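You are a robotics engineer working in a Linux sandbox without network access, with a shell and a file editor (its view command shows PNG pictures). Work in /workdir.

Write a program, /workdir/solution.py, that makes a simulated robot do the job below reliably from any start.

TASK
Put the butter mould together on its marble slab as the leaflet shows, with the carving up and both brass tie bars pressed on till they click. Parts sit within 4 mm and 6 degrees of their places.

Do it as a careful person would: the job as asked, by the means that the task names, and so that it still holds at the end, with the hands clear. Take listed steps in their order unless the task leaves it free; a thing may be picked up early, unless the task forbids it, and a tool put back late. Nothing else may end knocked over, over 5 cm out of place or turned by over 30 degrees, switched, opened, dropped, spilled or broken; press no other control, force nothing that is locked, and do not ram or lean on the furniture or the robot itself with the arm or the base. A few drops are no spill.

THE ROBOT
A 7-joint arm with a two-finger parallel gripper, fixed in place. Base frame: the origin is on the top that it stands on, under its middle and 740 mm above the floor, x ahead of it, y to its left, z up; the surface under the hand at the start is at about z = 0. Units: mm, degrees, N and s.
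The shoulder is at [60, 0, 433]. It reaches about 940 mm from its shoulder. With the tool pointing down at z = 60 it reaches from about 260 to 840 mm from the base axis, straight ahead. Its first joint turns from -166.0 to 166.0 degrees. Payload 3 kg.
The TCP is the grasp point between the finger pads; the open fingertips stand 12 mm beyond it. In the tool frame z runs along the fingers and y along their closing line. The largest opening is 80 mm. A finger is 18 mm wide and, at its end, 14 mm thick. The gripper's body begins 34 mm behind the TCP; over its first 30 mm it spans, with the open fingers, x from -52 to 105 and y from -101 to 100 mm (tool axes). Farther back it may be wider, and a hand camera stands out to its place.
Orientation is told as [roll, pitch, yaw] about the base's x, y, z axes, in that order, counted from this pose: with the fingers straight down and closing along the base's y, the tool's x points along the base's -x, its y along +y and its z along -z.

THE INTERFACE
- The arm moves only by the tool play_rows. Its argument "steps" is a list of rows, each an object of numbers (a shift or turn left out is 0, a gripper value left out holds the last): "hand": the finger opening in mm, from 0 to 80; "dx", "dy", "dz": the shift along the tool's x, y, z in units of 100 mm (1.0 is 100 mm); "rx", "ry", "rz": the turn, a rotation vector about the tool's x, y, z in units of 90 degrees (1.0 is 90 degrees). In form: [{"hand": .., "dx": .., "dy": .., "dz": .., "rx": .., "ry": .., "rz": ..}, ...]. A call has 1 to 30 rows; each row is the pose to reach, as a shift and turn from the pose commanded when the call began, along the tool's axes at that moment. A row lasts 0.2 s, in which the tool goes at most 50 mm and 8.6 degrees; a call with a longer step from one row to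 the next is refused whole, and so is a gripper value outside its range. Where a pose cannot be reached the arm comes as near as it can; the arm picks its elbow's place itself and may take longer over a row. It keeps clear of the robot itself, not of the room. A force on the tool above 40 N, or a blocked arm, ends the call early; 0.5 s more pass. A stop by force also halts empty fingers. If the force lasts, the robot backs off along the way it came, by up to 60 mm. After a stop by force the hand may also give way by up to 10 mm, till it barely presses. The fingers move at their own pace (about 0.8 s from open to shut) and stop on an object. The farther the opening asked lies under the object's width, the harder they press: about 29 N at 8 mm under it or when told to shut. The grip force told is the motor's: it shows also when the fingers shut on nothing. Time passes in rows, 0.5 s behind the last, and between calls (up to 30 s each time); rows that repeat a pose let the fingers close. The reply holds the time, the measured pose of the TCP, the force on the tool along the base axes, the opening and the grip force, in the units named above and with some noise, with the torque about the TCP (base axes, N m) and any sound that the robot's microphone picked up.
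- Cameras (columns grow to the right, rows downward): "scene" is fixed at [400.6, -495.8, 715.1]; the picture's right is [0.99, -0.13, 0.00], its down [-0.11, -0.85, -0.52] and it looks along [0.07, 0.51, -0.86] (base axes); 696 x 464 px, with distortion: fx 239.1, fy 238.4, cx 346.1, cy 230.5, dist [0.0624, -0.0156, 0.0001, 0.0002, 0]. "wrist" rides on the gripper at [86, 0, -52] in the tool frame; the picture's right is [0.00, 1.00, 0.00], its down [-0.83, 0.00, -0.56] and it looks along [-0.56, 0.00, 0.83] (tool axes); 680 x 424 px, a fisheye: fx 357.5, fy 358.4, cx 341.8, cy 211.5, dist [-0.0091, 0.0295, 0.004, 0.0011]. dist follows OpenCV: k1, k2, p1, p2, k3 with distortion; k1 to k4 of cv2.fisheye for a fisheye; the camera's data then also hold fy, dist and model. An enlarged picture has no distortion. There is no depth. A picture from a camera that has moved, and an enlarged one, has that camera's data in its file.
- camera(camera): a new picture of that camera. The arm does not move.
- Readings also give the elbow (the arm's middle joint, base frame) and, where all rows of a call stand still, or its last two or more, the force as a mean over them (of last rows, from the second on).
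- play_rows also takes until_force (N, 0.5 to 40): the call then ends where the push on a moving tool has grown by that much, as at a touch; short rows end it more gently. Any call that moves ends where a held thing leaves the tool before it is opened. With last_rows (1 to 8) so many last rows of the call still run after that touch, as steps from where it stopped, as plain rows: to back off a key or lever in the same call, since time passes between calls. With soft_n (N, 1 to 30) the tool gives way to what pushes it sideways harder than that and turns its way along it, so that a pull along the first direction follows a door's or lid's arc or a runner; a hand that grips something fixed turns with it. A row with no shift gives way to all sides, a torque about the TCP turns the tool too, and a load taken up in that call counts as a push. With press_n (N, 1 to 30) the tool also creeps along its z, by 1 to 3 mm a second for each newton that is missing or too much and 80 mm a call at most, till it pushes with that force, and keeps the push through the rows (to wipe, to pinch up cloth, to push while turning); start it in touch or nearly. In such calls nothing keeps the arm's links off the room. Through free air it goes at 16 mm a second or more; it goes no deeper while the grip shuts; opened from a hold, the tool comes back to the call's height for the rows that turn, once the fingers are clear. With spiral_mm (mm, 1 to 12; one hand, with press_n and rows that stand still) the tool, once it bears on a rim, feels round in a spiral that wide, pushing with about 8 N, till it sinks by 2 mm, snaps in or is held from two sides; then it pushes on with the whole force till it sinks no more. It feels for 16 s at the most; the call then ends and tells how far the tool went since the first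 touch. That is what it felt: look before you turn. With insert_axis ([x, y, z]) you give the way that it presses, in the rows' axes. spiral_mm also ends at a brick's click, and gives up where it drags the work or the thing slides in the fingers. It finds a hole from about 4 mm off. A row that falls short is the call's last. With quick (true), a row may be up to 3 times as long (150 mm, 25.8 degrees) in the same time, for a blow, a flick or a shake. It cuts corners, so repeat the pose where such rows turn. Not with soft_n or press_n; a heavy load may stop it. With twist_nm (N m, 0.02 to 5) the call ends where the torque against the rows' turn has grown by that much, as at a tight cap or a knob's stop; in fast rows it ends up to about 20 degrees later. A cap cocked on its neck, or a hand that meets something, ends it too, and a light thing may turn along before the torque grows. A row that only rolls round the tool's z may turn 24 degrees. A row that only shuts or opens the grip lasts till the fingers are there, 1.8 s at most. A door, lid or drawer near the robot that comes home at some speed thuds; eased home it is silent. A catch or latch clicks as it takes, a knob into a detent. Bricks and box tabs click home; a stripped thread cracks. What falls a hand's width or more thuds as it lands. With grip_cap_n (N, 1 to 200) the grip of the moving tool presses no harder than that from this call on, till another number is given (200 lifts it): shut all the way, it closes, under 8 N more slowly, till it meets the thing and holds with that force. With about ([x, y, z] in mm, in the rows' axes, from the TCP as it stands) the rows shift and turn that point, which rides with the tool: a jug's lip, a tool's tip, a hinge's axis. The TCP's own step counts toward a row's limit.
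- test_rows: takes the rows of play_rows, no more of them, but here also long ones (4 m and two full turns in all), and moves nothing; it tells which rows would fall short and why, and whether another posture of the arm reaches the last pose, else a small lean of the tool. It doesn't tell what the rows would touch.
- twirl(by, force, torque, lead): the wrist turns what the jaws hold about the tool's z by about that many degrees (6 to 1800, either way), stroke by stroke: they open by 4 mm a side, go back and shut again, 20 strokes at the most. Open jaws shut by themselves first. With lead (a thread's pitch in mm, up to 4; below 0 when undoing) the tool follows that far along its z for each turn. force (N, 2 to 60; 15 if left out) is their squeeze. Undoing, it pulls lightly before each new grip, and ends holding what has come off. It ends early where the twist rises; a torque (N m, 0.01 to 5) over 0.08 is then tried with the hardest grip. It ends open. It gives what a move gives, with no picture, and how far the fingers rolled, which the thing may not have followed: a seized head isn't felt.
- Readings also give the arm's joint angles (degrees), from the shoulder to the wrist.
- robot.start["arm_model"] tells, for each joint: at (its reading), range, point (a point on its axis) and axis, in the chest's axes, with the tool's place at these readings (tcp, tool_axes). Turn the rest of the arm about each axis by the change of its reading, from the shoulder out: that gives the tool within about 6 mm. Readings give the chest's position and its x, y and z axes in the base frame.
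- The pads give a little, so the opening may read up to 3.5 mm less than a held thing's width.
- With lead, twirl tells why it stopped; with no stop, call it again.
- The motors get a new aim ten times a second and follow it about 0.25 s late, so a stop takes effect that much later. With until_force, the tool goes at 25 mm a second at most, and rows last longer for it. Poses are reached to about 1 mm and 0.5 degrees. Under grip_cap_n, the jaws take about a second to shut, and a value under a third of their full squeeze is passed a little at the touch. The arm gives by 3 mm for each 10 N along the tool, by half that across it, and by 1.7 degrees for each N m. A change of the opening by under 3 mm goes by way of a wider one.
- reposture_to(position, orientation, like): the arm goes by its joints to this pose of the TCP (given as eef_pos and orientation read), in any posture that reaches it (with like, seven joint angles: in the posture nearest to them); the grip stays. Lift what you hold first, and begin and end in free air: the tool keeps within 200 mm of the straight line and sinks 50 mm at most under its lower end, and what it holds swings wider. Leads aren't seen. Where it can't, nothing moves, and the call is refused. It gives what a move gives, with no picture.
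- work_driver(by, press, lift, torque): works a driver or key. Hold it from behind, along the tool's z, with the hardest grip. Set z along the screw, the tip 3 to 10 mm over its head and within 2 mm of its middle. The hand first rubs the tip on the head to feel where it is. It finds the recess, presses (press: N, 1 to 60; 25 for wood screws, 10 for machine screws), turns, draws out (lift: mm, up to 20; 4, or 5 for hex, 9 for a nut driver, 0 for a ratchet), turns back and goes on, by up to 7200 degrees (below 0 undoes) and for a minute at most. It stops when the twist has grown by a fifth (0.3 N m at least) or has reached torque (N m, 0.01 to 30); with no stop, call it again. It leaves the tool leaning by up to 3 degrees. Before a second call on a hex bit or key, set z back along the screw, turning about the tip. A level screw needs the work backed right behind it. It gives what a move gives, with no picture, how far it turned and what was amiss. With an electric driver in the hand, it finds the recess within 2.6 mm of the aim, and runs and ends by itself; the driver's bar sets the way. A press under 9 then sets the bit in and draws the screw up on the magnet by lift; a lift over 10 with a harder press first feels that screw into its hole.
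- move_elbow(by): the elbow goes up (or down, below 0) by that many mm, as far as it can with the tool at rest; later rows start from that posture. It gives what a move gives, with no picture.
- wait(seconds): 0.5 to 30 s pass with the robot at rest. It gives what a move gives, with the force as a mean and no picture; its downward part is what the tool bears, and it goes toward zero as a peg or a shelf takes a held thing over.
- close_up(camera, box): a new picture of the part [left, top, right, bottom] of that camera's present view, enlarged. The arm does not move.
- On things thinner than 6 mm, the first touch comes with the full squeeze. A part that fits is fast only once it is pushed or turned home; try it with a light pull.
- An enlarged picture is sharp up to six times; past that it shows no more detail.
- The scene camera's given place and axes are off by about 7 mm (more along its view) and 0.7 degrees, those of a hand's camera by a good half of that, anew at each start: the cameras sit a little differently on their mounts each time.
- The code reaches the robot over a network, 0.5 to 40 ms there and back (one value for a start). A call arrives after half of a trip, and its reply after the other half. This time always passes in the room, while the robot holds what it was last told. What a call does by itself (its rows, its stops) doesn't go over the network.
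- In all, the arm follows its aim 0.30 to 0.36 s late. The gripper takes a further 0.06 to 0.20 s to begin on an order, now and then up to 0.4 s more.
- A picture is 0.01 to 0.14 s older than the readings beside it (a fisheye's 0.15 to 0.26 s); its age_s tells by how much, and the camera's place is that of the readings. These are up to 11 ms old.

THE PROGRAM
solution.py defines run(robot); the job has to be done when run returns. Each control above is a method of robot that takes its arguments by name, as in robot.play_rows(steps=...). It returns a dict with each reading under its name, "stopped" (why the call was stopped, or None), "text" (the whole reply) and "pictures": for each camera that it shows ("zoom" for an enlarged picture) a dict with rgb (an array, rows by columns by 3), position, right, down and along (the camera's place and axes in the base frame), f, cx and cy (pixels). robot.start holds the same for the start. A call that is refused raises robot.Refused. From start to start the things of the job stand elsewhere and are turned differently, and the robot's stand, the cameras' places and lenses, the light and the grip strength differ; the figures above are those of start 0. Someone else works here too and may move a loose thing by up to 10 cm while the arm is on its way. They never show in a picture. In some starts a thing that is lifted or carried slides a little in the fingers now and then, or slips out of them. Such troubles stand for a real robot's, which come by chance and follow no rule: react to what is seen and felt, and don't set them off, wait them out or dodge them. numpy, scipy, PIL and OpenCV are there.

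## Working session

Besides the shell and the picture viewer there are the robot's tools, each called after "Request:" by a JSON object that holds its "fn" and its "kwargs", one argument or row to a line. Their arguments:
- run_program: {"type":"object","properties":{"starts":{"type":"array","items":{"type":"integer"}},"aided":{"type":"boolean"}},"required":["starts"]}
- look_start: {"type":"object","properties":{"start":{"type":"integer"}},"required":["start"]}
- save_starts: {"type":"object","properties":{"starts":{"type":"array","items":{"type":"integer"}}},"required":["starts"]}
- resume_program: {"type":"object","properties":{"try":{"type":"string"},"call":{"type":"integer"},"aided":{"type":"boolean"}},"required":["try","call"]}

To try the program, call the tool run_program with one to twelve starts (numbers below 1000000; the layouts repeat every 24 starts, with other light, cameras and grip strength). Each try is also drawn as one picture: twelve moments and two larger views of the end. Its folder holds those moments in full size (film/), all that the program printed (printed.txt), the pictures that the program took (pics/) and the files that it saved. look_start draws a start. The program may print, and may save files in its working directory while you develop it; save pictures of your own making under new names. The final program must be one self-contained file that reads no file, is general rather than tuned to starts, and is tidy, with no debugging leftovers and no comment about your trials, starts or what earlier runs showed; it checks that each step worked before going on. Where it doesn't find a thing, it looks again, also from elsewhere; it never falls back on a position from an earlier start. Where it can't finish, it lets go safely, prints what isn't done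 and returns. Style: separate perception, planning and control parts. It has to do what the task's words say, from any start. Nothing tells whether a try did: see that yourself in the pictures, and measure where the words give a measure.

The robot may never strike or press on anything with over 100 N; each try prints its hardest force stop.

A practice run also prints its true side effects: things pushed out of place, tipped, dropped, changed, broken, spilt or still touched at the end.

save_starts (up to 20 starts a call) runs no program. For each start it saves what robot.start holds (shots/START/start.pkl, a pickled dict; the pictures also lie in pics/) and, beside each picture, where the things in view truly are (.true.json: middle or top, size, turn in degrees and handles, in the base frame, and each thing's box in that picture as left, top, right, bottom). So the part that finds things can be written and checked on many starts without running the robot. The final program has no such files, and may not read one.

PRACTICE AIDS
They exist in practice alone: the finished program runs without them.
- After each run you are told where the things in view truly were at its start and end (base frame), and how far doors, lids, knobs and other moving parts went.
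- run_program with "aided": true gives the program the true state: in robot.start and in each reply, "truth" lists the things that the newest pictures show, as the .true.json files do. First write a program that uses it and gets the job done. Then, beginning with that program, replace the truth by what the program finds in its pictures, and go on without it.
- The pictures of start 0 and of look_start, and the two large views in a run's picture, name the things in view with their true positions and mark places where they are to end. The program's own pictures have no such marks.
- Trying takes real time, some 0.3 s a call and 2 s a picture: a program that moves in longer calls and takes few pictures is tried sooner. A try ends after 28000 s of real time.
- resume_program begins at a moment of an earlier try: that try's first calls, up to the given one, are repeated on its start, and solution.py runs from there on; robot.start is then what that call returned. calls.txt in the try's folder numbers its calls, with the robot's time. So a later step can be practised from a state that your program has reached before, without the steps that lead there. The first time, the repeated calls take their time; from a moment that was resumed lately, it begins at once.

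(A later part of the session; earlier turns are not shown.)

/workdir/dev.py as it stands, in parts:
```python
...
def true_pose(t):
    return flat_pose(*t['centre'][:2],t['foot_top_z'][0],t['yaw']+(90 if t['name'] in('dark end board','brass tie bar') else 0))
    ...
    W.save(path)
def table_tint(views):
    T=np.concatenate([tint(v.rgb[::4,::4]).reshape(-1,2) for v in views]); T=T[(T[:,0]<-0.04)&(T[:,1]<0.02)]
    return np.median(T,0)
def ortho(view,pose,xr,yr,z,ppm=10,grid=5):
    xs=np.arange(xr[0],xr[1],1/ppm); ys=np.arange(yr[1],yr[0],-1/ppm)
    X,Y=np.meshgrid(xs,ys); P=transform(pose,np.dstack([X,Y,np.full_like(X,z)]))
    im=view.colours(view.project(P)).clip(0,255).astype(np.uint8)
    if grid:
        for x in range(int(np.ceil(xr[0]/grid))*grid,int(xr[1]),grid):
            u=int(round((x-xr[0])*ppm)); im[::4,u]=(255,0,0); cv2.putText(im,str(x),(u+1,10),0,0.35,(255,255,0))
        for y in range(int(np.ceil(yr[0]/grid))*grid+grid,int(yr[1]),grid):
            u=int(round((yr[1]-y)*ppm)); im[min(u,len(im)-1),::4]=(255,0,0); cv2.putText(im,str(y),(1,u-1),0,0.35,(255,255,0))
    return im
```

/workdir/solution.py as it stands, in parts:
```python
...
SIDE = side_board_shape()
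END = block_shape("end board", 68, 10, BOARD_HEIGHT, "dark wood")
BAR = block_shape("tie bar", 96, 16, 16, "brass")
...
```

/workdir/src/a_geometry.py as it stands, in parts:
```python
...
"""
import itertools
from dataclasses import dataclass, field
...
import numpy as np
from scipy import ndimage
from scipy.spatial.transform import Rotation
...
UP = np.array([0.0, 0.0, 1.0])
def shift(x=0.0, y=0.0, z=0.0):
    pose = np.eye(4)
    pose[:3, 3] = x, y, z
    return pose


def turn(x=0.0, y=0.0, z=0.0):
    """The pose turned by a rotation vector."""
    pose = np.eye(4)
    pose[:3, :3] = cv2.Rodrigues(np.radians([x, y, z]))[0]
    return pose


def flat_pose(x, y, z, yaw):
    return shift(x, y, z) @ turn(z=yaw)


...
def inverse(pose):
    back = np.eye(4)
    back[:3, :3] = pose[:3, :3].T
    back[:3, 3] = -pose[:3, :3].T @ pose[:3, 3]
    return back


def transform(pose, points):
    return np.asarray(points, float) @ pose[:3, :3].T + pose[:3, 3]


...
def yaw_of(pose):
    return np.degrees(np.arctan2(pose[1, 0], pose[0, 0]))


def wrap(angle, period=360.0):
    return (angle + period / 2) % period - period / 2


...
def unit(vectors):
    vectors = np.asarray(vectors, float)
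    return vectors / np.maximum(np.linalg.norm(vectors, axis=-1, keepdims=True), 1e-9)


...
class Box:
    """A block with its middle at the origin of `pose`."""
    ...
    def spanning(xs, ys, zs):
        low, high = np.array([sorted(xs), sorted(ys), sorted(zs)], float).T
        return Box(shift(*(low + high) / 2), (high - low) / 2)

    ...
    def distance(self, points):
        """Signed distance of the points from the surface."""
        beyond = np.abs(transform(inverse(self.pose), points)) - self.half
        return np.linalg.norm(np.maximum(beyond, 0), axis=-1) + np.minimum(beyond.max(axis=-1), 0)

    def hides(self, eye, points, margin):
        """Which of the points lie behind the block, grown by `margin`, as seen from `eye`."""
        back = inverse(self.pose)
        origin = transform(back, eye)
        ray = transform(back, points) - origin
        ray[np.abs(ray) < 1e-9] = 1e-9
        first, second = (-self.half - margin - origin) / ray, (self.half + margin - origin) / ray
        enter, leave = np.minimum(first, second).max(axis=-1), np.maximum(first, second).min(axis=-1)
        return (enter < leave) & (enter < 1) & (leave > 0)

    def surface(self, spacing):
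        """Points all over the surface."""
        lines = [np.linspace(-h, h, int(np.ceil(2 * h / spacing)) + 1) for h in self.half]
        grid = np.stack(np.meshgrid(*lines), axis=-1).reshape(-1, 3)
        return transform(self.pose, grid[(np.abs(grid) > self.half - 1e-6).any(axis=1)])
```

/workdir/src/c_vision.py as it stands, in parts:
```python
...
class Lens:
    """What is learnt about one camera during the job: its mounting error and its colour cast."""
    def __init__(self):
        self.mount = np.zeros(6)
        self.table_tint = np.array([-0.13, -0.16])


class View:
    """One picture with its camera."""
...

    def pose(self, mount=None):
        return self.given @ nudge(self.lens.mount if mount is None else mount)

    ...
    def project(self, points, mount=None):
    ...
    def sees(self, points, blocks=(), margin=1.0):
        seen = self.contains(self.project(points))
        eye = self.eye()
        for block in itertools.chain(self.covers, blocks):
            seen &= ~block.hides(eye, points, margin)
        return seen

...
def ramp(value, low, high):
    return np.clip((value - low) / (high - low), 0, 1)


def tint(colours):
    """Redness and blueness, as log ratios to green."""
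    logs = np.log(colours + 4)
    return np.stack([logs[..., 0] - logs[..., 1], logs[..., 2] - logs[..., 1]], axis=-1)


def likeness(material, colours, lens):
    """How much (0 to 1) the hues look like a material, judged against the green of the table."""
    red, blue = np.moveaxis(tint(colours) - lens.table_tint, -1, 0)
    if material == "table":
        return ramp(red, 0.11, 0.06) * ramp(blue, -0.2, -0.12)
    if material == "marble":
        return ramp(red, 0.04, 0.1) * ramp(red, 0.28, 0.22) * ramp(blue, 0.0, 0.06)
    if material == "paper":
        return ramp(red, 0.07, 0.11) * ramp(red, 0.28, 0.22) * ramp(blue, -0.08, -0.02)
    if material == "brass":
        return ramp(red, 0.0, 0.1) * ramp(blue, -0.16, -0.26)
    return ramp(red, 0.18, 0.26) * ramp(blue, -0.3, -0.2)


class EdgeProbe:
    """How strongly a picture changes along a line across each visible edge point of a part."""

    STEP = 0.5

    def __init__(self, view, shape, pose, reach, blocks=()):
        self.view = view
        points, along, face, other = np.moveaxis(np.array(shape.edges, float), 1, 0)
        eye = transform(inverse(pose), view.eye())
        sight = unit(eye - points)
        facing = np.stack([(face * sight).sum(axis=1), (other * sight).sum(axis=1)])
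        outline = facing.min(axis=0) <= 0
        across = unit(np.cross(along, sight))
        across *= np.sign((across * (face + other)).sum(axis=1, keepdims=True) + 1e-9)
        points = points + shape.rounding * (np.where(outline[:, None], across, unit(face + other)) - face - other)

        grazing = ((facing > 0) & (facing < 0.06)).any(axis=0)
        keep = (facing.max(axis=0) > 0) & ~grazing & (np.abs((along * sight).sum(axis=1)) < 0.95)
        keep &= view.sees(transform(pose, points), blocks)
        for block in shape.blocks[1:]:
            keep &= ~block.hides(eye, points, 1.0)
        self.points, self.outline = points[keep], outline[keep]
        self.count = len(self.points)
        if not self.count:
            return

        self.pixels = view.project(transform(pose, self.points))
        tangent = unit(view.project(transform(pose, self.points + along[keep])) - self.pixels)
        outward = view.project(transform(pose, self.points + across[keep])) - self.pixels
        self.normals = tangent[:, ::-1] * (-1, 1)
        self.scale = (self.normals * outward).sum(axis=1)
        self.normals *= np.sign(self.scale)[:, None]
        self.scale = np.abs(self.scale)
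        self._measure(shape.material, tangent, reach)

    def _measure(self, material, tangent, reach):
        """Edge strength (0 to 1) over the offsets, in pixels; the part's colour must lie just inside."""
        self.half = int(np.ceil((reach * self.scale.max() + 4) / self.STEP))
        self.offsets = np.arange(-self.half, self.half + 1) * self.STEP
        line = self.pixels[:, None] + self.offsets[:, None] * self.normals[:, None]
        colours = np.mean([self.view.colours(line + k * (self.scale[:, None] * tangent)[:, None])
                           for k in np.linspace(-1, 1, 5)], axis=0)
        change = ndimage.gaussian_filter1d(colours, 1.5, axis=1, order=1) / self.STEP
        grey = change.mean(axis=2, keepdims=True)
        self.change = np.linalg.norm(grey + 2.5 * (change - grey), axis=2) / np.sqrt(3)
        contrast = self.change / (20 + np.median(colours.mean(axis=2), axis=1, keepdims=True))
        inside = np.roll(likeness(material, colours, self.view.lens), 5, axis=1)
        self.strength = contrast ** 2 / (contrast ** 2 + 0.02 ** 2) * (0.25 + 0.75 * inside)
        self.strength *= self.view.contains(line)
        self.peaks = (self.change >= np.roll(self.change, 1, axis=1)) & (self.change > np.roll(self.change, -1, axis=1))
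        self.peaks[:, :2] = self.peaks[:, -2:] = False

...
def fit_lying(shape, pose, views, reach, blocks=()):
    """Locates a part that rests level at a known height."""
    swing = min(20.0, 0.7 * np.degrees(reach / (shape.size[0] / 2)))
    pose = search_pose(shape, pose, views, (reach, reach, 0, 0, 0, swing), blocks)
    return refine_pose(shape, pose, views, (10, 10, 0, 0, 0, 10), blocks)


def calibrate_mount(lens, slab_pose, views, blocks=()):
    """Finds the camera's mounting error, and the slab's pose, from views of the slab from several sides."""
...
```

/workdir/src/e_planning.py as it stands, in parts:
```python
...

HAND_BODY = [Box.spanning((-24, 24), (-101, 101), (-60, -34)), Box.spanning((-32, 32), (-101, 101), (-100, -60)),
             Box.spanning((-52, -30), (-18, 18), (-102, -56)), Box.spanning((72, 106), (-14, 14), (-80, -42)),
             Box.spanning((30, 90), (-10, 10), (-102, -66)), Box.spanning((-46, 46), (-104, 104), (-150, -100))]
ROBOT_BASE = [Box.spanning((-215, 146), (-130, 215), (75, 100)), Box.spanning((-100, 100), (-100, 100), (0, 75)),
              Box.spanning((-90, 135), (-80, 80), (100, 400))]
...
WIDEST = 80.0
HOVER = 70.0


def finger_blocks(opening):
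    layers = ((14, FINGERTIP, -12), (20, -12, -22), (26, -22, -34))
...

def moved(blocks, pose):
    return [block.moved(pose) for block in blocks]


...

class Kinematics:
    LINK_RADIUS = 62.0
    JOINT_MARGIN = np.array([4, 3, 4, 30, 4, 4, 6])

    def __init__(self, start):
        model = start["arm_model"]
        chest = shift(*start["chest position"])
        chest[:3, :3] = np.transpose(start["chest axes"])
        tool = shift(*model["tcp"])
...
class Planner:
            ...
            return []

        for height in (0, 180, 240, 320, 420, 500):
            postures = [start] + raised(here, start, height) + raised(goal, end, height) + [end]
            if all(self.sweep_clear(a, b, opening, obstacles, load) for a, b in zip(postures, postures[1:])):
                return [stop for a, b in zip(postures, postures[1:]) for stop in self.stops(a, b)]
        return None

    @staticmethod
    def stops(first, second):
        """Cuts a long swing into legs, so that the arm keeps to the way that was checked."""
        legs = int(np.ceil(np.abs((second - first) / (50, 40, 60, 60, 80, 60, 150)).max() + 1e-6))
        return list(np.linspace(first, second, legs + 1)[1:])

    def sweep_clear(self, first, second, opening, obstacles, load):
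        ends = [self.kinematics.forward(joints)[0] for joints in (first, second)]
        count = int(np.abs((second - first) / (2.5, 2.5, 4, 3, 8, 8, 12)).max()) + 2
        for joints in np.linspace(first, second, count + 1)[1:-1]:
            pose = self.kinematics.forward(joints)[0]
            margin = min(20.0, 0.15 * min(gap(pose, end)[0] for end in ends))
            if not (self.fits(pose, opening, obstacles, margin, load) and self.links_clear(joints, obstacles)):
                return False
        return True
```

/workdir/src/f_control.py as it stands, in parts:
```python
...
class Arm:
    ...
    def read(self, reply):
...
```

View /workdir/v/maps.png

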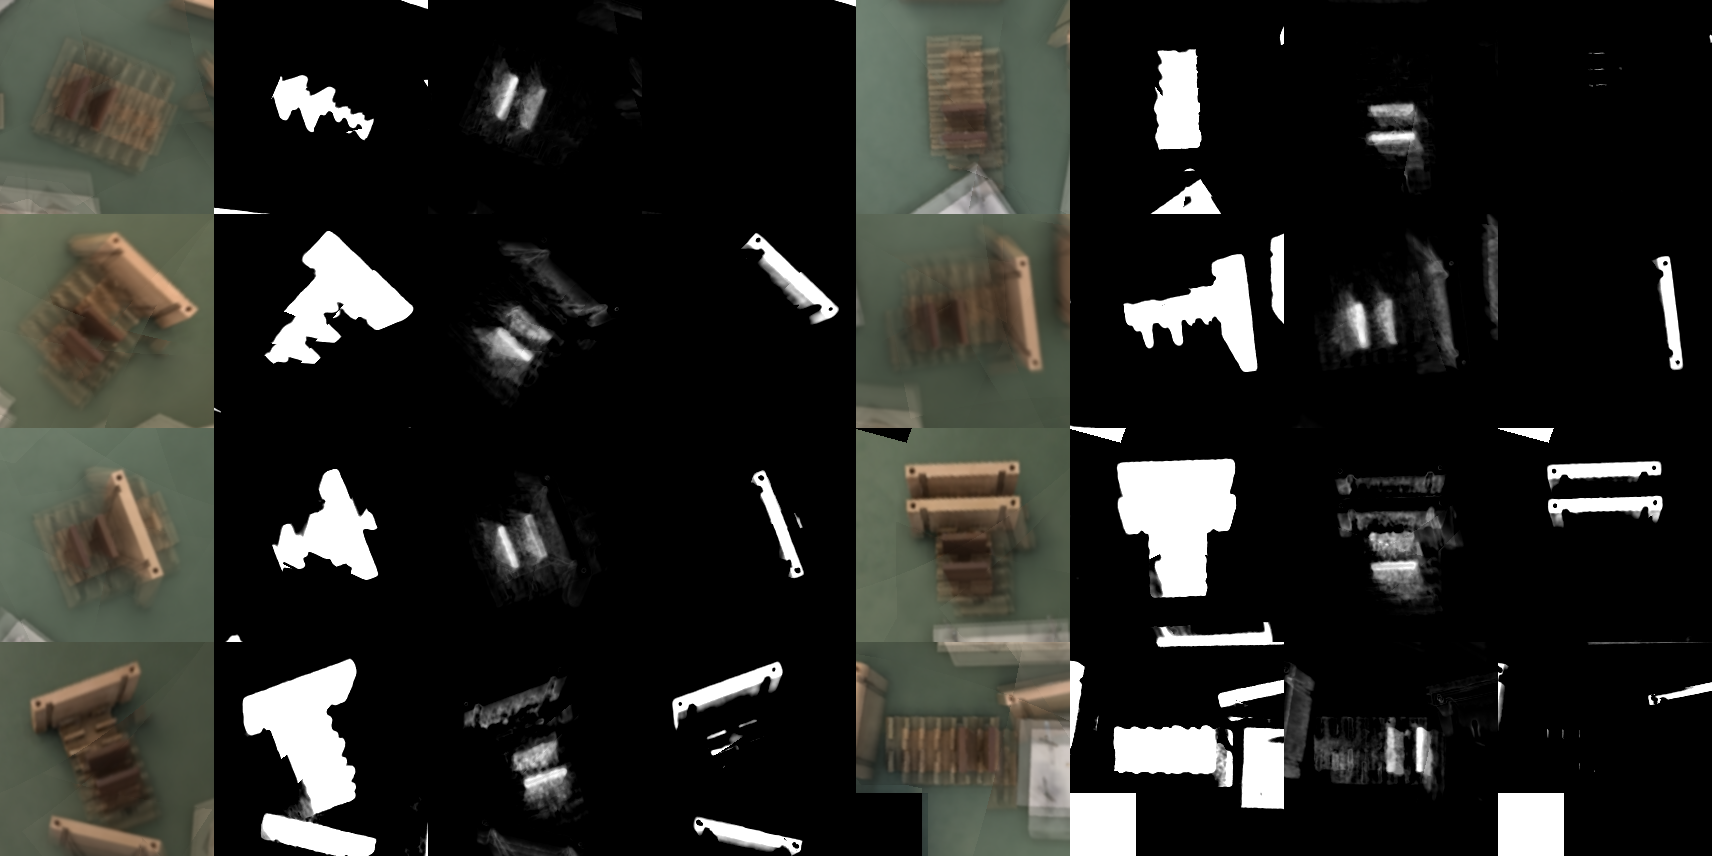

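```bash
cd /workdir && cat >> src/a_geometry.py <<'EOF'


def moved(blocks, pose):
    return [block.moved(pose) for block in blocks]


def separation(first, second):
    """A lower bound on the distance between two lists of blocks; negative where they overlap."""
    if not first or not second:
        return np.inf
    poses = [np.array([block.pose for block in blocks]) for blocks in (first, second)]
    halves = [np.array([block.half for block in blocks]) for blocks in (first, second)]
    own, other = np.broadcast_arrays(poses[0][:, None, :3, :3].swapaxes(-1, -2),
                                     poses[1][None, :, :3, :3].swapaxes(-1, -2))
    crossed = np.cross(own[:, :, :, None], other[:, :, None]).reshape(len(first), len(second), 9, 3)
    axes = np.concatenate([own, other, crossed], axis=2)
    length = np.linalg.norm(axes, axis=-1)
    offset = poses[1][None, :, None, :3, 3] - poses[0][:, None, None, :3, 3]
    apart = np.abs((axes * offset).sum(axis=-1))
    apart -= (np.abs(axes @ own.swapaxes(-1, -2)) * halves[0][:, None, None]).sum(axis=-1)
    apart -= (np.abs(axes @ other.swapaxes(-1, -2)) * halves[1][None, :, None]).sum(axis=-1)
    return np.where(length > 1e-3, apart / np.maximum(length, 1e-3), -np.inf).max(axis=-1).min()
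EOF
python3 - <<'EOF'
import re
s=open('/workdir/src/a_geometry.py').read()
i=s.index("\n    def surface(self, spacing):"); j=s.index("\n\ndef moved(")
s=s[:i]+s[j:]
open('/workdir/src/a_geometry.py','w').write(s)
EOF
cat > src/b_models.py <<'EOF'


# ======================================================================================
# Models.  A part's frame has its origin in the middle of its underside, x along its length.
# ======================================================================================

SLAB_TOP = 24.0
PLATE_HEIGHT = 16.0
BOARD_HEIGHT = 52.0
STAND_FLOOR = 6.0
POST_X, POST_Y, POST_TOP = 75.0, 39.0, 85.0
GROOVE_X = 60.0
KNOB_HEIGHT, KNOB_RADIUS = 61.0, 15.0
EDGE_SPACING = 2.0


@dataclass(eq=False)
class Shape:
    """A thing's size, colour and solid blocks, and the lines that pictures are matched against."""
    name: str
    size: tuple
    material: str
    blocks: list
    rounding: float = 0.3
    edges: list = field(default_factory=list)       # point, direction, and the normals of the two faces
    rods: list = field(default_factory=list)        # x, y, z and radius of points on upright round rods

    def add_edge(self, start, end, face, other_face):
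        start, end = np.array(start, float), np.array(end, float)
        count = max(1, int(np.linalg.norm(end - start) / EDGE_SPACING))
        for share in (np.arange(count) + 0.5) / count:
            self.edges.append([start + share * (end - start), unit(end - start), face, other_face])

    def add_prism(self, outline, low, high):
        """The edges of an upright prism over a counter-clockwise outline."""
        corners = np.array([(x, y, 0.0) for x, y in outline])
        normals = np.cross(unit(np.roll(corners, -1, axis=0) - corners), UP)
        for i, corner in enumerate(corners):
            following = corners[(i + 1) % len(corners)]
            inset = unit(following - corner) * 0.5
            self.add_edge(corner + inset + high * UP, following - inset + high * UP, UP, normals[i])
            self.add_edge(corner + inset + low * UP, following - inset + low * UP, -UP, normals[i])
            if np.cross(normals[i - 1], normals[i])[2] > 0:
                self.add_edge(corner + (low + 1) * UP, corner + (high - 1) * UP, normals[i - 1], normals[i])

    def add_drawing(self, outline, height):
        """Lines on a level face."""
        corners = np.array([(x, y, height) for x, y in outline], float)
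        for corner, following in zip(corners, np.roll(corners, -1, axis=0)):
            self.add_edge(corner, following, UP, UP)

    def add_rod(self, x, y, radius, low, high):
        self.rods += [(x, y, z, radius) for z in np.arange(low, high, EDGE_SPACING)]


def rectangle(length, width):
    return [(x * length / 2, y * width / 2) for x, y in ((-1, -1), (1, -1), (1, 1), (-1, 1))]


def block_shape(name, length, width, height, material, rounding=0.3, outline=None):
    block = Box.spanning((-length / 2, length / 2), (-width / 2, width / 2), (0, height))
    shape = Shape(name, (length, width, height), material, [block], rounding)
    shape.add_prism(outline or rectangle(length, width), 0, height)
    return shape


def slab_shape():
    shape = block_shape("marble slab", 220, 140, SLAB_TOP, "marble", 1.5)
    for x, y in rectangle(2 * POST_X, 2 * POST_Y):
        shape.blocks.append(Box.spanning((x - 3, x + 3), (y - 3, y + 3), (SLAB_TOP, POST_TOP)))
        shape.add_rod(x, y, 3.0, POST_TOP - 40, POST_TOP - 4)
    return shape


def plate_shape():
    """A carved line runs round the top."""
    shape = block_shape("carved plate", 108, 58, PLATE_HEIGHT, "wood")
    shape.add_drawing(rectangle(99.8, 49.4), PLATE_HEIGHT)
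    shape.add_drawing(rectangle(97.0, 46.6), PLATE_HEIGHT)
    return shape


def side_board_shape():
    """The grooves are in the +y face; the holes for the posts are countersunk."""
    inner, outer = GROOVE_X - 5.8, GROOVE_X + 5.8
    half = [(85, -9), (85, 9), (outer, 9), (outer, 4), (inner, 4), (inner, 9)]
    shape = block_shape("side board", 170, 18, BOARD_HEIGHT, "wood", outline=half + [(-x, y) for x, y in half[::-1]])
    lands = ((-85, -outer), (-inner, inner), (outer, 85))
    shape.blocks = [Box.spanning(xs, ys, (0, BOARD_HEIGHT))
                    for xs, ys in [((-85, 85), (-9, 4))] + [(land, (-9, 9)) for land in lands]]
    angles = np.radians(np.arange(0, 360, 30))
    for x in (-POST_X, POST_X):
        shape.add_drawing(zip(x + 4.9 * np.cos(angles), 4.9 * np.sin(angles)), BOARD_HEIGHT)
    return shape


def press_shape():
    shape = block_shape("butter press", 107, 57, 10, "wood", 0.8)
    shape.blocks += [Box.spanning((-r, r), (-r, r), zs) for r, zs in ((9, (10, 48)), (KNOB_RADIUS, (48, 74)))]
    return shape


SLAB = slab_shape()
PLATE = plate_shape()
SIDE = side_board_shape()
END = block_shape("end board", 68, 10, BOARD_HEIGHT, "dark wood")
BAR = block_shape("tie bar", 96, 16, 16, "brass")
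PRESS = press_shape()
STAND = block_shape("board stand", 190, 90, 18, "any wood")

# The leaflet's frame has its origin in the middle of its foot line; it leans back toward +y, where the wall is.
LEAFLET = Shape("leaflet", (420, 190, 265), "paper",
                [Box.spanning((-210, 210), (0, 100), (0, 306)).moved(turn(x=-30)),
                 Box.spanning((-210, 210), (130, 200), (0, 265)),
                 Box.spanning((-1500, 1500), (212, 600), (0, 360))])

# The hand is given in the tool frame, the robot's foot in the base frame.
FINGERTIP = 12.0
WIDEST = 80.0
CAMERA = shift(86, 0, -52) @ turn(y=-34.1) @ turn(z=90)
HAND_BODY = [Box.spanning((-24, 24), (-101, 101), (-60, -34)), Box.spanning((-32, 32), (-101, 101), (-100, -60)),
             Box.spanning((-52, -30), (-18, 18), (-102, -56)), Box.spanning((72, 106), (-14, 14), (-80, -42)),
             Box.spanning((30, 90), (-10, 10), (-102, -66)), Box.spanning((-46, 46), (-104, 104), (-150, -100))]
ROBOT_FOOT = [Box.spanning((-215, 146), (-130, 215), (75, 100)), Box.spanning((-100, 100), (-100, 100), (0, 75)),
              Box.spanning((-90, 135), (-80, 80), (100, 400))]
TABLE = Box.spanning((-2000, 2000), (-2000, 2000), (-100, 0))


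def finger_blocks(opening):
    layers = ((14, FINGERTIP, -12), (20, -12, -22), (26, -22, -34))
    return [Box.spanning((-9, 9), (side * opening / 2, side * (opening / 2 + thickness)), (low, high))
            for side in (-1, 1) for thickness, low, high in layers]
EOF
python3 - <<'EOF'
s=open('/workdir/src/c_vision.py').read()
s=s.replace("""        self.table_tint = np.array([-0.13, -0.16])

""","""        self.table = np.log([84.0, 96.0, 82.0])

    def learn_table(self, views):
        logs = np.log(np.concatenate([view.rgb[::4, ::4].reshape(-1, 3) for view in views]) + 4)
        green = (logs[:, 0] < logs[:, 1] - 0.04) & (logs[:, 2] < logs[:, 1] + 0.02)
        if green.any():
            level = np.median(logs[green, 1])
            self.table = level + np.median(logs[green] - logs[green, 1:2], axis=0)

""")
i=s.index("def tint(colours):"); j=s.index("class EdgeProbe")
s=s[:i]+'''def likeness(material, colours, lens):
    """How much (0 to 1) the colours look like a material, judged against the green of the table."""
    red, light, blue = np.moveaxis(np.log(colours + 4) - lens.table.astype(np.float32), -1, 0)
    red, blue = red - light, blue - light
    glare = ramp(colours.max(axis=-1), 235, 250)
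    if material == "table":
        return ramp(red, 0.11, 0.06) * ramp(blue, -0.2, -0.12) * (1 - glare)
    if material == "marble":
        return ramp(red, 0.04, 0.1) * ramp(red, 0.28, 0.22) * ramp(blue, 0.0, 0.06)
    if material == "paper":
        return ramp(red, 0.07, 0.11) * ramp(red, 0.28, 0.22) * ramp(blue, -0.08, -0.02) * ramp(light, -0.1, 0.2)
    if material == "brass":
        return ramp(red, 0.0, 0.1) * ramp(blue, -0.16, -0.26)
    if material == "dark wood":
        return ramp(red, 0.18, 0.26) * ramp(red + 2 * blue, 0.05, 0.35) * ramp(light, 0.25, -0.05)
    wood = np.maximum(ramp(red, 0.18, 0.26), glare * ramp(blue, 0.12, 0.05)) * ramp(blue, -0.3, -0.2)
    return wood * ramp(light, -0.1, 0.2) if material == "light wood" else wood


'''+s[j:]
i=s.index("    def __init__(self, view, shape, pose, reach, blocks=()):"); j=s.index("        self.pixels = view.project(transform(pose, self.points))")
s=s[:i]+'''    def __init__(self, view, shape, pose, reach, blocks=()):
        self.view = view
        eye = transform(inverse(pose), view.eye())
        lines = [self._edges(shape, eye, view.focal[0])] + ([self._rods(shape, eye)] if shape.rods else [])
        points, along, across, outline = (np.concatenate(part) for part in zip(*lines))
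        keep = view.sees(transform(pose, points), blocks)
        self.points, self.outline = points[keep], outline[keep]
        self.count = len(self.points)
        if not self.count:
            return

'''+s[j:]
s=s.replace('''    def _measure(self, material, tangent, reach):''','''    @staticmethod
    def _edges(shape, eye, focal):
        """The edges that face the eye: points, directions, outward directions, and which are on the outline."""
        points, along, face, other = np.moveaxis(np.array(shape.edges, float), 1, 0)
        sight = unit(eye - points)
        facing = np.stack([(face * sight).sum(axis=1), (other * sight).sum(axis=1)])
        outline, drawn = facing.min(axis=0) <= 0, (face == other).all(axis=1)
        across = unit(np.cross(along, sight))
        across *= np.sign((across * (face + other)).sum(axis=1, keepdims=True) + 1e-9)
        keep = (facing.max(axis=0) > 0) & (np.abs((along * sight).sum(axis=1)) < 0.95)
        keep &= ~((facing > 0) & (facing < 0.06)).any(axis=0)
        keep &= ~drawn | (focal * facing[0] > 2.2 * np.linalg.norm(eye - points, axis=1))
        for block in shape.blocks:
            keep &= ~block.hides(eye, points, -0.2)
        rounded = shape.rounding * (np.where(outline[:, None], across, unit(face + other)) - face - other)
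        return (points + rounded * ~drawn[:, None])[keep], along[keep], across[keep], outline[keep]

    @staticmethod
    def _rods(shape, eye):
        """The same for both flanks of the rods."""
        rods = np.array(shape.rods)
        rods = rods[np.abs(unit(eye - rods[:, :3])[:, 2]) < 0.97]
        across = unit(np.cross(UP, eye - rods[:, :3]))
        rods, across = np.r_[rods, rods], np.r_[across, -across]
        return rods[:, :3] + rods[:, 3:] * across, np.tile(UP, (len(rods), 1)), across, np.ones(len(rods), bool)

    def _measure(self, material, tangent, reach):''')
s=s.replace("for k in np.linspace(-1, 1, 5)], axis=0)","for k in np.linspace(-0.8, 0.8, 5)], axis=0)")
open('/workdir/src/c_vision.py','w').write(s)

s=open('/workdir/src/e_planning.py').read()
i=s.index("HAND_BODY = ["); j=s.index("class Kinematics")
s=s[:i]+"HOVER = 70.0\n\n\n"+s[j:]
s=s.replace("ROBOT_BASE","ROBOT_FOOT")
open('/workdir/src/e_planning.py','w').write(s)
EOF
cat > src/d_scene.py <<'EOF'


# ======================================================================================
# Perception: finding things and keeping track of them
# ======================================================================================


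class Chart:
    """Several pictures merged into level maps of the table, one for each material and height."""

    CELL = 3.0
    COARSE = 4

    def __init__(self, views, centre=(370, 0), reach=(630, 950)):
        self.views = views
        self.corner = np.array(centre[:2], float) - reach
        self.cells = [self.COARSE * int(2 * r / self.CELL / self.COARSE) for r in reach]
        lines = [low + self.CELL * (np.arange(0, n, self.COARSE) + (self.COARSE - 1) / 2)
                 for low, n in zip(self.corner, self.cells)]
        self.coarse = np.stack(np.meshgrid(*lines, [0.0]), axis=-1)[:, :, 0]
        self.lookups, self.masks = {}, {}

    def samples(self, material, height):
        """For each view, the likeness of each cell, and whether the cell is in sight."""
        if height not in self.lookups:
            points = self.coarse + height * UP
            self.lookups[height] = [[cv2.resize(part.astype(np.float32), self.cells)
                                     for part in (view.project(points), view.sees(points, margin=3))]
                                    for view in self.views]
        if material not in self.masks:
            self.masks[material] = [likeness(material, view.rgb, view.lens).astype(np.float32) for view in self.views]
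        found = [cv2.remap(mask, pixels, None, cv2.INTER_LINEAR)
                 for mask, (pixels, _) in zip(self.masks[material], self.lookups[height])]
        return np.array(found), np.array([seen > 0.99 for _, seen in self.lookups[height]])

    def open_space(self, height):
        """Where some view sees through to the table."""
        found, seen = self.samples("table", height)
        return (found * seen).max(axis=0)

    def layer(self, material, height):
        found, seen = self.samples(material, height)
        return (found * seen).sum(axis=0) / np.maximum(seen.sum(axis=0), 1) * (1 - self.open_space(height))

    def patch(self, yaw, radius, xs, ys):
        """A soft mask of a rectangle that is turned by `yaw`."""
        line = np.arange(-radius, radius + 1) * self.CELL
        x, y = np.meshgrid(line, line)
        cos, sin = np.cos(np.radians(yaw)), np.sin(np.radians(yaw))
        mask = 1.0
        for value, (low, high) in ((cos * x + sin * y, xs), (cos * y - sin * x, ys)):
            mask = mask * ramp(np.minimum(value - low, high - value), -self.CELL / 2, self.CELL / 2)
        return mask.astype(np.float32)

    def peaks(self, layer, regions, yaws, allowed=1.0):
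        """The poses, best first, at which the weighted means of a layer over some rectangles add up highest."""
        radius = int(max(np.hypot(np.abs(xs).max(), np.abs(ys).max()) for _, xs, ys in regions) / self.CELL) + 1
        best, best_yaw = np.full(layer.shape, -1.0, np.float32), np.zeros(layer.shape)
        for yaw in yaws:
            patches = [(weight, self.patch(yaw, radius, xs, ys)) for weight, xs, ys in regions]
            kernel = sum(weight * patch / patch.sum() for weight, patch in patches)
            score = cv2.filter2D(layer.astype(np.float32), -1, kernel, borderType=cv2.BORDER_CONSTANT)
            best_yaw[score > best] = yaw
            best = np.maximum(best, score)
        best = best * allowed
        rows, columns = np.nonzero((best == ndimage.maximum_filter(best, 9)) & (best > 0.15))
        order = np.argsort(-best[rows, columns])[:12]
        return [(float(best[row, column]),
                 flat_pose(*(self.corner + self.CELL * np.array([column, row])), 0, best_yaw[row, column]))
                for row, column in zip(rows[order], columns[order])]

    def footprints(self, layer, length, width):
        """Where a layer shows a free-standing rectangle of this size on the table."""
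        x, y = length / 2, width / 2
        regions = [(1.0, (-x, x), (-y, y))]
        regions += [(-0.3, (-x, x), ys) for ys in ((y + 3, y + 12), (-y - 12, -y - 3))]
        regions += [(-0.2, xs, (-y, y)) for xs in ((x + 3, x + 12), (-x - 12, -x - 3))]
        table_near = ndimage.uniform_filter(self.open_space(0), int((length + 120) / self.CELL))
        return self.peaks(layer, regions, np.arange(0, 180, min(6.0, 600 / length)), ramp(table_near, 0.1, 0.25))

    def candidates(self, shape):
        """Likely poses of a thing that stands on the table or in the board stand, best first."""
        length, width, height = shape.size
        if shape is SIDE:
            layer = self.layer("light wood", height + 2) * (1 - self.open_space(20))
        elif shape is END:
            layer = np.minimum(self.layer("dark wood", height + 2), self.layer("dark wood", 28))
        else:
            material = "light wood" if shape.material == "wood" else shape.material
            layer = self.layer(material, min(height, 14) if shape is not SLAB else 20) * (1 - self.open_space(4))
        return self.footprints(layer, length, width)

    def leaflet(self):
        """The leaflet's pose, from its foot line."""
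        layer = (1 - self.open_space(0)) * ramp(ndimage.maximum_filter(self.layer("paper", 0), 5), 0.1, 0.5)
        regions = [(1.0, (-205, 205), (2, 45)), (-0.6, (-205, 205), (-25, -2)),
                   (-0.2, (215, 250), (2, 30)), (-0.2, (-250, -215), (2, 30))]
        table_near = ramp(ndimage.uniform_filter(self.open_space(0), 60), 0.05, 0.15)
        for score, pose in self.peaks(layer, regions, np.arange(0, 360, 3.0), table_near):
            if score > 0.5 and inverse(pose)[1, 3] < 0:
                return pose
        return None


@dataclass(eq=False)
class Thing:
    shape: Shape
    pose: np.ndarray
    seat: np.ndarray = None     # its pose in the slab's frame, once it is built in

    def blocks(self):
        return moved(self.shape.blocks, self.pose)

    def middle(self):
        return transform(self.pose, self.shape.size[2] / 2 * UP)


def nearest_views(views, point, count):
    seeing = [view for view in views if view.sees(point[None], margin=10)[0]]
    return sorted(seeing, key=lambda view: np.linalg.norm(view.eye() - point))[:count]


def mean_colours(view, pose, spots, spread):
    """The mean colour round each of some spots on a level face, and whether all of them are in sight."""
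    around = np.array([(x, y, 0) for x in (-spread, 0, spread) for y in (-spread, 0, spread)])
    points = transform(pose, np.array(spots, float)[:, None] + around)
    return view.colours(view.project(points)).mean(axis=1), view.sees(points).all()


def groove_evidence(pose, views):
    """Above zero if a side board's grooves are in the +y face of this pose, below zero if in the other."""
    evidence = 0.0
    for view, end in itertools.product(views, (-1, 1)):
        spots = [(end * x, side * 6.5, BOARD_HEIGHT) for side in (1, -1) for x in (GROOVE_X, GROOVE_X - 11)]
        colours, seen = mean_colours(view, pose, spots, 1.0)
        if seen:
            logs = np.log(colours + 4)
            closeness = 200 / np.linalg.norm(view.eye() - transform(pose, spots[0]))
            evidence += closeness ** 2 * (np.linalg.norm(logs[0] - logs[1]) - np.linalg.norm(logs[2] - logs[3]))
    return evidence


def knob_evidence(pose, views):
    """Near 1 if something wooden stands where the press has its knob, near 0 if some view sees past it."""
    spots = [(x, y, KNOB_HEIGHT + 6) for x, y in rectangle(8, 8)]
    samples = [mean_colours(view, pose, spots, 2.0) + (view.lens,) for view in views]
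    return min((likeness("wood", colours, lens).mean() for colours, seen, lens in samples if seen), default=0.5)


def carving_evidence(pose, views):
    """How much darker than the bare wood the two ears of corn of the carving are."""
    spots = [(x, y, PLATE_HEIGHT) for y in (0, -14, 14) for x in (-33, 33)]
    samples = [mean_colours(view, pose, spots, 2.5) for view in views]
    rows = [np.log(colours.mean(axis=1) + 4).reshape(3, 2) for colours, seen in samples if seen]
    return float(np.median([(row[1:].min(axis=0) - row[0]).min() for row in rows])) if rows else 0.0


class Scene:
    """What is known of the things on the table."""

    KIT = {SIDE: 2, END: 2, BAR: 2, PLATE: 1, PRESS: 1}
    SUPPORT = 0.45

    def __init__(self):
        self.slab = self.leaflet = self.stand = None
        self.parts = []

    def things(self):
        return [thing for thing in [self.slab, self.leaflet, self.stand] + self.parts if thing is not None]

    def obstacles(self, *without):
        return [block for thing in self.things() if thing not in without for block in thing.blocks()]

    def loose(self, shape=None):
        return [part for part in self.parts if part.seat is None and shape in (None, part.shape)]

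    def missing(self, shape):
        return self.KIT[shape] - sum(part.shape is shape for part in self.parts)

    def set_slab(self, pose):
        self.slab = self.slab or Thing(SLAB, pose)
        self.slab.pose = pose
        for part in self.parts:
            if part.seat is not None:
                part.pose = pose @ part.seat

    def find_leaflet(self, views):
        pose = Chart(views).leaflet()
        if pose is not None:
            self.leaflet = Thing(LEAFLET, pose)

    def find_slab(self, views):
        """Tells whether the slab was found."""
        for _, pose in Chart(self.screened(views)).candidates(SLAB)[:3]:
            fit = fit_lying(SLAB, pose, nearest_views(views, pose[:3, 3] + SLAB_TOP * UP, 1), 15)
            if fit.support > 0.35:
                if self.slab and np.dot(fit.pose[:3, 0], self.slab.pose[:3, 0]) < 0:
                    fit.pose = fit.pose @ turn(z=180)
                self.set_slab(fit.pose)
                return True
        return False

    def screened(self, views):
        """The views with the leaflet, whose drawings look like parts, blanked out."""
        return [view.behind(self.leaflet.blocks()) for view in views] if self.leaflet else views

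    def in_stand(self, pose):
        return self.stand is not None and self.stand.blocks()[0].distance(pose[:3, 3] * (1, 1, 0) + UP) < 0

    def find_parts(self, views, *area):
        """Adds the missing parts that the views show."""
        views = self.screened(views)
        chart = Chart(views, *area)
        if self.stand is None:
            self.find_stand(chart, views)
        for shape in (SIDE, END, BAR):
            if self.missing(shape):
                self.parts += self.confirm(shape, chart.candidates(shape), views, self.missing(shape))
        lacking = [shape for shape in (PLATE, PRESS) if self.missing(shape)]
        if lacking:
            found = self.confirm(PLATE, chart.candidates(PLATE), views, len(lacking))
            found.sort(key=lambda thing: self.press_evidence(thing.pose, views))
            if len(found) < len(lacking):
                lacking = [PRESS if self.press_evidence(thing.pose, views) > 0.5 else PLATE for thing in found]
            for shape, thing in zip(lacking, found):
                thing.shape = shape
                self.locate(thing, nearest_views(views, thing.middle(), 3), 5)
                self.parts.append(thing)

    @staticmethod
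    def press_evidence(pose, views):
        return knob_evidence(pose, views) - 3 * carving_evidence(pose, nearest_views(views, pose[:3, 3], 3))

    def find_stand(self, chart, views):
        for score, pose in chart.footprints(chart.layer("any wood", 14), *STAND.size[:2])[:1]:
            if score > 0.4:
                self.stand = Thing(STAND, pose)

    def confirm(self, shape, candidates, views, count):
        """The best candidates whose edges show in the pictures and that keep clear of known things."""
        ranked = []
        for score, pose in candidates[:count + 3]:
            thing = Thing(shape, pose @ shift(z=STAND_FLOOR * self.in_stand(pose)))
            if score > 0.4 * candidates[0][0] and separation(thing.blocks(), self.obstacles(self.stand)) > -6:
                fit = self.fit(thing, nearest_views(views, thing.middle(), 3), 8)
                if fit.support > 0.8 * self.SUPPORT:
                    ranked.append((score + fit.support, Thing(shape, fit.pose)))
        chosen = []
        for _, thing in sorted(ranked, key=lambda entry: -entry[0]):
            if all(separation(thing.blocks(), other.blocks()) > 2 for other in chosen):
                chosen.append(thing)
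        return chosen[:count]

    def fit(self, thing, views, reach):
        """Matches a thing, near where it is thought to be, against the views."""
        blocks = self.obstacles(thing, self.stand)
        if self.stand is not None and thing.pose[2, 3] > STAND_FLOOR / 2:
            blocks = blocks + self.stand.blocks()
        fit = fit_lying(thing.shape, thing.pose, views, reach, blocks)
        if thing.shape is SIDE and groove_evidence(fit.pose, views) < 0:
            fit = fit_lying(SIDE, fit.pose @ turn(z=180), views, 3, blocks)
        return fit

    def locate(self, thing, views, reach):
        """Updates a thing's pose; tells whether it was there."""
        fit = self.fit(thing, views, reach)
        there = fit.support > self.SUPPORT and fit.doubt < 2.5
        if there:
            thing.pose = fit.pose
        return there
EOF
python3 - <<'EOF'
s=open('/workdir/src/c_vision.py').read()
s=s.replace('''    def pose(self, mount=None):''','''    def behind(self, blocks):
        """The same view with more things in the way."""
        view = copy.copy(self)
        view.covers = self.covers + list(blocks)
        return view

    def pose(self, mount=None):''')
open('/workdir/src/c_vision.py','w').write(s)
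s=open('/workdir/src/a_geometry.py').read()
s=s.replace("import itertools","import copy\nimport itertools")
open('/workdir/src/a_geometry.py','w').write(s)
s=open('/workdir/dev.py').read()
i=s.index("def table_tint"); j=s.index("def ortho")
s=s[:i]+s[j:]
s+='''
def layout(n):
    """all true things of layout n"""
    import json
    th={}
    fs=glob.glob('/workdir/shots/%d/pics/*.true.json'%n)+glob.glob('/workdir/shots/%d/pics/*.true.json'%(n+24))
    for f in fs:
        for t in json.load(open(f))['things']: th[(t['name'],round(t['centre'][0]/8),round(t['centre'][1]/8))]=t
    return list(th.values())
def cmp_scene(sc,truth):
    out=[]
    for th in sc.things():
        nm={'side board':'grooved side board','end board':'dark end board','tie bar':'brass tie bar','leaflet':'butter mould leaflet'}.get(th.shape.name,th.shape.name)
        Ts=[true_pose(t)@shift(y=-97*('leaflet' in nm)) for t in truth if t['name']==nm]
        if not Ts: out.append(th.shape.name+' ?'); continue
        T=min(Ts,key=lambda T:np.linalg.norm(T[:3,3]-th.pose[:3,3])); d=inverse(T)@th.pose
        a=wrap(yaw_of(d),360 if th.shape in(SIDE,LEAFLET) else 180); e=np.linalg.norm(d[:3,3])
        bad=e>(5 if th.shape not in(LEAFLET,STAND) else 12) or abs(a)>3
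        out.append(('!!' if bad else '')+'%s %.0f/%.0f'%(th.shape.name.split()[-2 if 'board'==th.shape.name.split()[-1] else -1],e,a))
    miss=[s.name for s in Scene.KIT if sc.missing(s)]
    return ', '.join(out)+('  MISSING '+str(miss) if miss else '')
'''
open('/workdir/dev.py','w').write(s)
EOF
cat > dev_det.py <<'EOF'
from dev import *
for f in sorted(glob.glob('runs/0*/survey.pkl')):
    views,zooms=pickle.load(open(f,'rb')); lens=Lens(); Vs=[]
    for w in views:
        tool=shift(*w['p']); tool[:3,:3]=w['R']
        Vs.append(View(w['pic'],lens,moved(finger_blocks(80),tool)+ROBOT_FOOT))
    truth=[t for w in views for t in w['truth']]
    t0=time.time(); lens.learn_table(Vs); sc=Scene(); sc.find_leaflet(Vs); t1=time.time(); ok=sc.find_slab(Vs); t2=time.time()
    Z=[View(z['pic'],lens) for z in zooms if 'slab' in z['thing']['name']]
    fit=calibrate_mount(lens,sc.slab.pose,Z); sc.set_slab(fit.pose); t3=time.time()
    sc.find_parts(Vs)
    print(f[5:16],'%.1f %.1f %.1f %.1f'%(t1-t0,t2-t1,t3-t2,time.time()-t3),cmp_scene(sc,truth))
EOF
python3 dev_det.py
```

```text
009_start6/ 8.7 6.1 3.2 25.1 slab 1/-0, !!leaflet 17/-3, stand 3/-0, side 4/0, !!side 5/-1, end 3/0, end 3/-1, bar 2/0, bar 2/-0, plate 2/-0, press 3/0
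010_start1/ 6.0 5.1 2.9 26.0 slab 1/0, leaflet 7/0, stand 1/-1, side 1/-0, side 1/0, end 0/-0, end 1/0, bar 1/-0, bar 1/0, plate 1/0, press 2/-0
010_start11 7.6 5.1 2.6 20.0 slab 1/-0, leaflet 7/-1, board stand ?, side 3/-0, side 3/-0, !!end 10/-0, bar 3/-1, bar 1/-1, plate 2/-0, press 3/-1  MISSING ['end board']
010_start14 7.3 6.1 4.1 24.0 slab 2/-0, leaflet 11/-1, stand 2/-1, side 1/0, side 2/-0, end 1/0, end 5/-0, bar 1/-0, bar 0/0, plate 2/-1, press 3/-0
010_start19 6.3 5.6 2.4 24.6 slab 1/0, leaflet 5/-1, stand 4/1, side 1/0, side 1/-0, end 2/0, end 1/0, bar 1/-0, bar 0/-1, plate 1/0, press 1/0
010_start2/ 6.8 6.9 3.0 23.8 slab 1/-0, leaflet 3/0, board stand ?, side 2/-0, !!side 7/-0, bar 2/-0, bar 3/-0, plate 2/-0, press 2/1  MISSING ['end board']
010_start21 8.2 5.8 3.2 24.9 slab 1/-0, leaflet 8/1, board stand ?, side 2/-0, side 0/-0, end 0/-1, end 1/0, bar 1/1, bar 1/0, plate 1/0, press 1/1
010_start3/ 7.6 5.8 3.2 20.7 slab 2/-0, leaflet 4/-1, stand 0/0, side 2/-0, side 2/-0, end 1/-0, end 1/0, bar 2/0, bar 1/-1, plate 1/-0, press 1/0
```

```bash
cd /workdir && sed -e "s#glob.glob('runs/0\*/survey.pkl')#['runs/010_start2/survey.pkl']#" dev_det.py > /tmp/p.py && cp /tmp/p.py p_tmp.py && python3 -m cProfile -s tottime p_tmp.py | head -28; rm p_tmp.py
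```

```text
010_start2/ 7.0 6.3 4.2 29.9 slab 1/-0, leaflet 3/0, board stand ?, side 2/-0, !!side 7/-0, bar 2/-0, bar 3/-0, plate 2/-0, press 2/1  MISSING ['end board']
         1110694 function calls (1094108 primitive calls) in 48.657 seconds

   Ordered by: internal time

   ncalls  tottime  percall  cumtime  percall filename:lineno(function)
      387   22.097    0.057   22.097    0.057 {filter2D}
    27003    5.189    0.000    5.189    0.000 {method 'reduce' of 'numpy.ufunc' objects}
    10247    3.368    0.000    3.368    0.000 {built-in method numpy.array}
     4632    3.311    0.001    3.311    0.001 {method 'astype' of 'numpy.ndarray' objects}
       20    1.862    0.093    8.802    0.440 d_scene.py:36(open_space)
       52    1.172    0.023    4.479    0.086 c_vision.py:169(votes)
      925    1.124    0.001    1.124    0.001 {remap}
     5860    1.008    0.000    4.069    0.001 a_geometry.py:106(hides)
     4454    0.882    0.000    1.058    0.000 c_vision.py:74(ramp)
    19090    0.699    0.000    0.709    0.000 a_geometry.py:52(transform)
      211    0.651    0.003    3.369    0.016 c_vision.py:78(likeness)
        7    0.569    0.081   23.873    3.410 d_scene.py:55(peaks)
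     5532    0.390    0.000    0.396    0.000 _methods.py:98(_clip)
      134    0.390    0.003    1.767    0.013 c_vision.py:148(_measure)
     7632    0.363    0.000    0.363    0.000 {Rodrigues}
     1815    0.361    0.000    0.847    0.000 d_scene.py:45(patch)
     3774    0.355    0.000    1.434    0.000 c_vision.py:49(project)
      160    0.353    0.002    0.353    0.002 {resize}
        8    0.240    0.030    9.422    1.178 d_scene.py:41(layer)
     9796    0.169    0.000    0.257    0.000 a_geometry.py:45(inverse)
    13350    0.167    0.000    0.167    0.000 c_vision.py:56(<genexpr>)
     7461    0.166    0.000    0.404    0.000 _linalg.py:2623(norm)
```

```bash
cd /workdir && df -h . | tail -1; du -sh runs/013_start9; ls runs/013_start9 runs/013_start9/pics | head -20; cat runs/013_start9/pics/$(ls runs/013_start9/pics | grep json | sed -n 5p) | head -c 700; echo; grep -h "out of reach" runs/013_start9/printed.txt | head -3 | cut -c1-400
python3 - <<'EOF'
s=open('/workdir/src/d_scene.py').read()
s=s.replace("self.lookups, self.masks = {}, {}","self.lookups, self.masks, self.spaces = {}, {}, {}")
s=s.replace('''        found, seen = self.samples("table", height)
        return (found * seen).max(axis=0)
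''','''        if height not in self.spaces:
            found, seen = self.samples("table", height)
            self.spaces[height] = (found * seen).max(axis=0)
        return self.spaces[height]
''')
s=s.replace('''        for yaw in yaws:
            patches''','''        size = [fft.next_fast_len(n + 2 * radius, real=True) for n in layer.shape]
        spectrum = fft.rfft2(layer.astype(np.float32), size)
        for yaw in yaws:
            patches''')
s=s.replace('''            score = cv2.filter2D(layer.astype(np.float32), -1, kernel, borderType=cv2.BORDER_CONSTANT)
''','''            score = fft.irfft2(spectrum * fft.rfft2(kernel[::-1, ::-1], size), size)
            score = score[radius:radius + layer.shape[0], radius:radius + layer.shape[1]]
''')
s=s.replace("""            self.masks[material] = [likeness(material, view.rgb, view.lens).astype(np.float32) for view in self.views]""","""            self.masks[material] = [likeness(material, view.rgb, view.lens) for view in self.views]""")
open('/workdir/src/d_scene.py','w').write(s)
s=open('/workdir/src/a_geometry.py').read()
s=s.replace("from scipy import ndimage","from scipy import fft, ndimage")
s=s.replace('''        enter, leave = np.minimum(first, second).max(axis=-1), np.maximum(first, second).min(axis=-1)
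''','''        enter = np.maximum.reduce(np.moveaxis(np.minimum(first, second), -1, 0).copy())
        leave = np.minimum.reduce(np.moveaxis(np.maximum(first, second), -1, 0).copy())
''')
open('/workdir/src/a_geometry.py','w').write(s)
s=open('/workdir/src/c_vision.py').read()
s=s.replace("glare = ramp(colours.max(axis=-1), 235, 250)","glare = ramp(np.maximum(colours[..., 0], colours[..., 1]), 235, 250)")
s=s.replace("np.moveaxis(np.array(shape.edges, float), 1, 0)","np.moveaxis(shape.edges, 1, 0)")
s=s.replace("[self._rods(shape, eye)] if shape.rods else []","[self._rods(shape, eye)] if len(shape.rods) else []")
s=s.replace('''        rods = np.array(shape.rods)
        rods = rods[np.abs(unit(eye - rods[:, :3])[:, 2]) < 0.97]''','''        rods = shape.rods[np.abs(unit(eye - shape.rods[:, :3])[:, 2]) < 0.97]''')
s=s.replace("lines = [self._edges(shape, eye, view.focal[0])] + ([self._rods(shape, eye)] if len(shape.rods) else [])","lines = self._edges(shape, eye, view.focal[0]), self._rods(shape, eye)")
open('/workdir/src/c_vision.py','w').write(s)
s=open('/workdir/src/b_models.py').read()
s=s.replace('''    """A thing's size, colour and solid blocks, and the lines that pictures are matched against."""''','''    """A thing's size, colour and solid blocks, and the lines that pictures are matched against.

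    Each entry of `edges` is a point, the edge's direction and the normals of its two faces.
    Each entry of `rods` is a point on the axis of an upright round rod, and the rod's radius.
    """''')
s=s.replace('''    edges: list = field(default_factory=list)       # point, direction, and the normals of the two faces
    rods: list = field(default_factory=list)        # x, y, z and radius of points on upright round rods
''','''    edges: np.ndarray = field(default_factory=lambda: np.zeros((0, 4, 3)))
    rods: np.ndarray = field(default_factory=lambda: np.zeros((0, 4)))
''')
s=s.replace('''        for share in (np.arange(count) + 0.5) / count:
            self.edges.append([start + share * (end - start), unit(end - start), face, other_face])
''','''        points = start + np.outer((np.arange(count) + 0.5) / count, end - start)
        self.edges = np.r_[self.edges, [[point, unit(end - start), face, other_face] for point in points]]
''')
s=s.replace("self.rods += [(x, y, z, radius) for z in np.arange(low, high, EDGE_SPACING)]","self.rods = np.r_[self.rods, [(x, y, z, radius) for z in np.arange(low, high, EDGE_SPACING)]]")
open('/workdir/src/b_models.py','w').write(s)
EOF
python3 dev_det.py | cut -c1-200
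```

```text
/dev/vda        252G  2.1G   80G   3% /
70M	runs/013_start9
runs/013_start9:
calls.txt
film
film.png
looks.pkl
pics
printed.txt
solution.py

runs/013_start9/pics:
000_scene.json
000_scene.png
000_wrist.json
000_wrist.png
006_wrist.json
006_wrist.png
009_wrist.json
009_wrist.png
014_wrist.json
014_wrist.png
{"position": [316.9, 307.6, 499.9], "right": [-0.7647, 0.6444, -0.0014], "down": [0.6362, 0.7553, 0.1576], "along": [0.1026, 0.1196, -0.9876], "f": 357.5, "cx": 341.8, "cy": 211.5, "fy": 358.4, "dist": [-0.0091, 0.0295, 0.004, 0.0011], "model": "fisheye", "age_s": 0.237}
carried pos [ 245.1 -167.4  112.5] F [ 0.1 -0.1 -2. ] op 15.9  out of reach, approached as far as the arm can: row 1 (row 1: the arm would meet the robot's body; short by 12.0 mm and 0.0 degrees)
above [  97.4 -260.2   19.9    1.7    0.3  -80.9] pos [ 245.2 -167.4  112.6] F [-0.4 -0.1 -1.5] op 15.9  out of reach, approached as far as the arm can: row 1 (row 1: the arm would meet the robot's body; short by 14.0 mm and 4.0 degrees)
  6 [  97.4 -260.2   19.9    1.7    0.3  -80.9] pos [ 245.2 -167.4  112.6] F [-0.5  0.6 -1.7] op 15.9  out of reach, approached as far as the arm can: row 3 (row 3: the arm would meet the robot's body; short by 4.0 mm and 1.0 degrees)
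009_start6/ 3.3 2.6 2.6 8.8 slab 1/-0, !!leaflet 17/-3, stand 3/-0, side 4/0, !!side 5/-1, end 3/0, end 3/-1, bar 2/0, bar 2/-0, plate 2/-0, press 3/0
010_start1/ 2.2 1.7 2.5 6.4 slab 1/0, leaflet 7/0, stand 1/-1, side 1/-0, side 1/0, end 0/-0, end 1/0, bar 1/-0, bar 1/0, plate 1/0, press 2/-0
010_start11 2.3 1.8 2.4 6.8 slab 1/-0, leaflet 7/-1, board stand ?, side 3/-0, side 3/-0, !!end 10/-0, bar 3/-1, bar 1/-1, plate 2/-0, press 3/-1  MISSING ['end board']
010_start14 2.5 2.4 2.0 8.2 slab 2/-0, leaflet 11/-1, stand 2/-1, side 1/0, side 2/-0, end 1/0, end 5/-0, bar 1/-0, bar 0/0, plate 2/-1, press 3/-0
010_start19 2.0 1.6 2.1 6.7 slab 1/0, leaflet 5/-1, stand 4/1, side 1/0, side 1/-0, end 2/0, end 1/0, bar 1/-0, bar 0/-1, plate 1/0, press 1/0
010_start2/ 2.4 1.6 1.9 5.9 slab 1/-0, leaflet 3/0, board stand ?, side 2/-0, !!side 7/-0, bar 2/-0, bar 3/-0, plate 2/-0, press 2/1  MISSING ['end board']
010_start21 2.0 1.6 2.4 7.4 slab 1/-0, leaflet 8/1, board stand ?, side 2/-0, side 0/-0, end 0/-1, end 1/0, bar 1/1, bar 1/0, plate 1/0, press 1/1
010_start3/ 2.1 1.9 3.4 6.9 slab 2/-0, leaflet 4/-1, stand 0/0, side 2/-0, side 2/-0, end 1/-0, end 1/0, bar 2/0, bar 1/-1, plate 1/-0, press 1/0
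```

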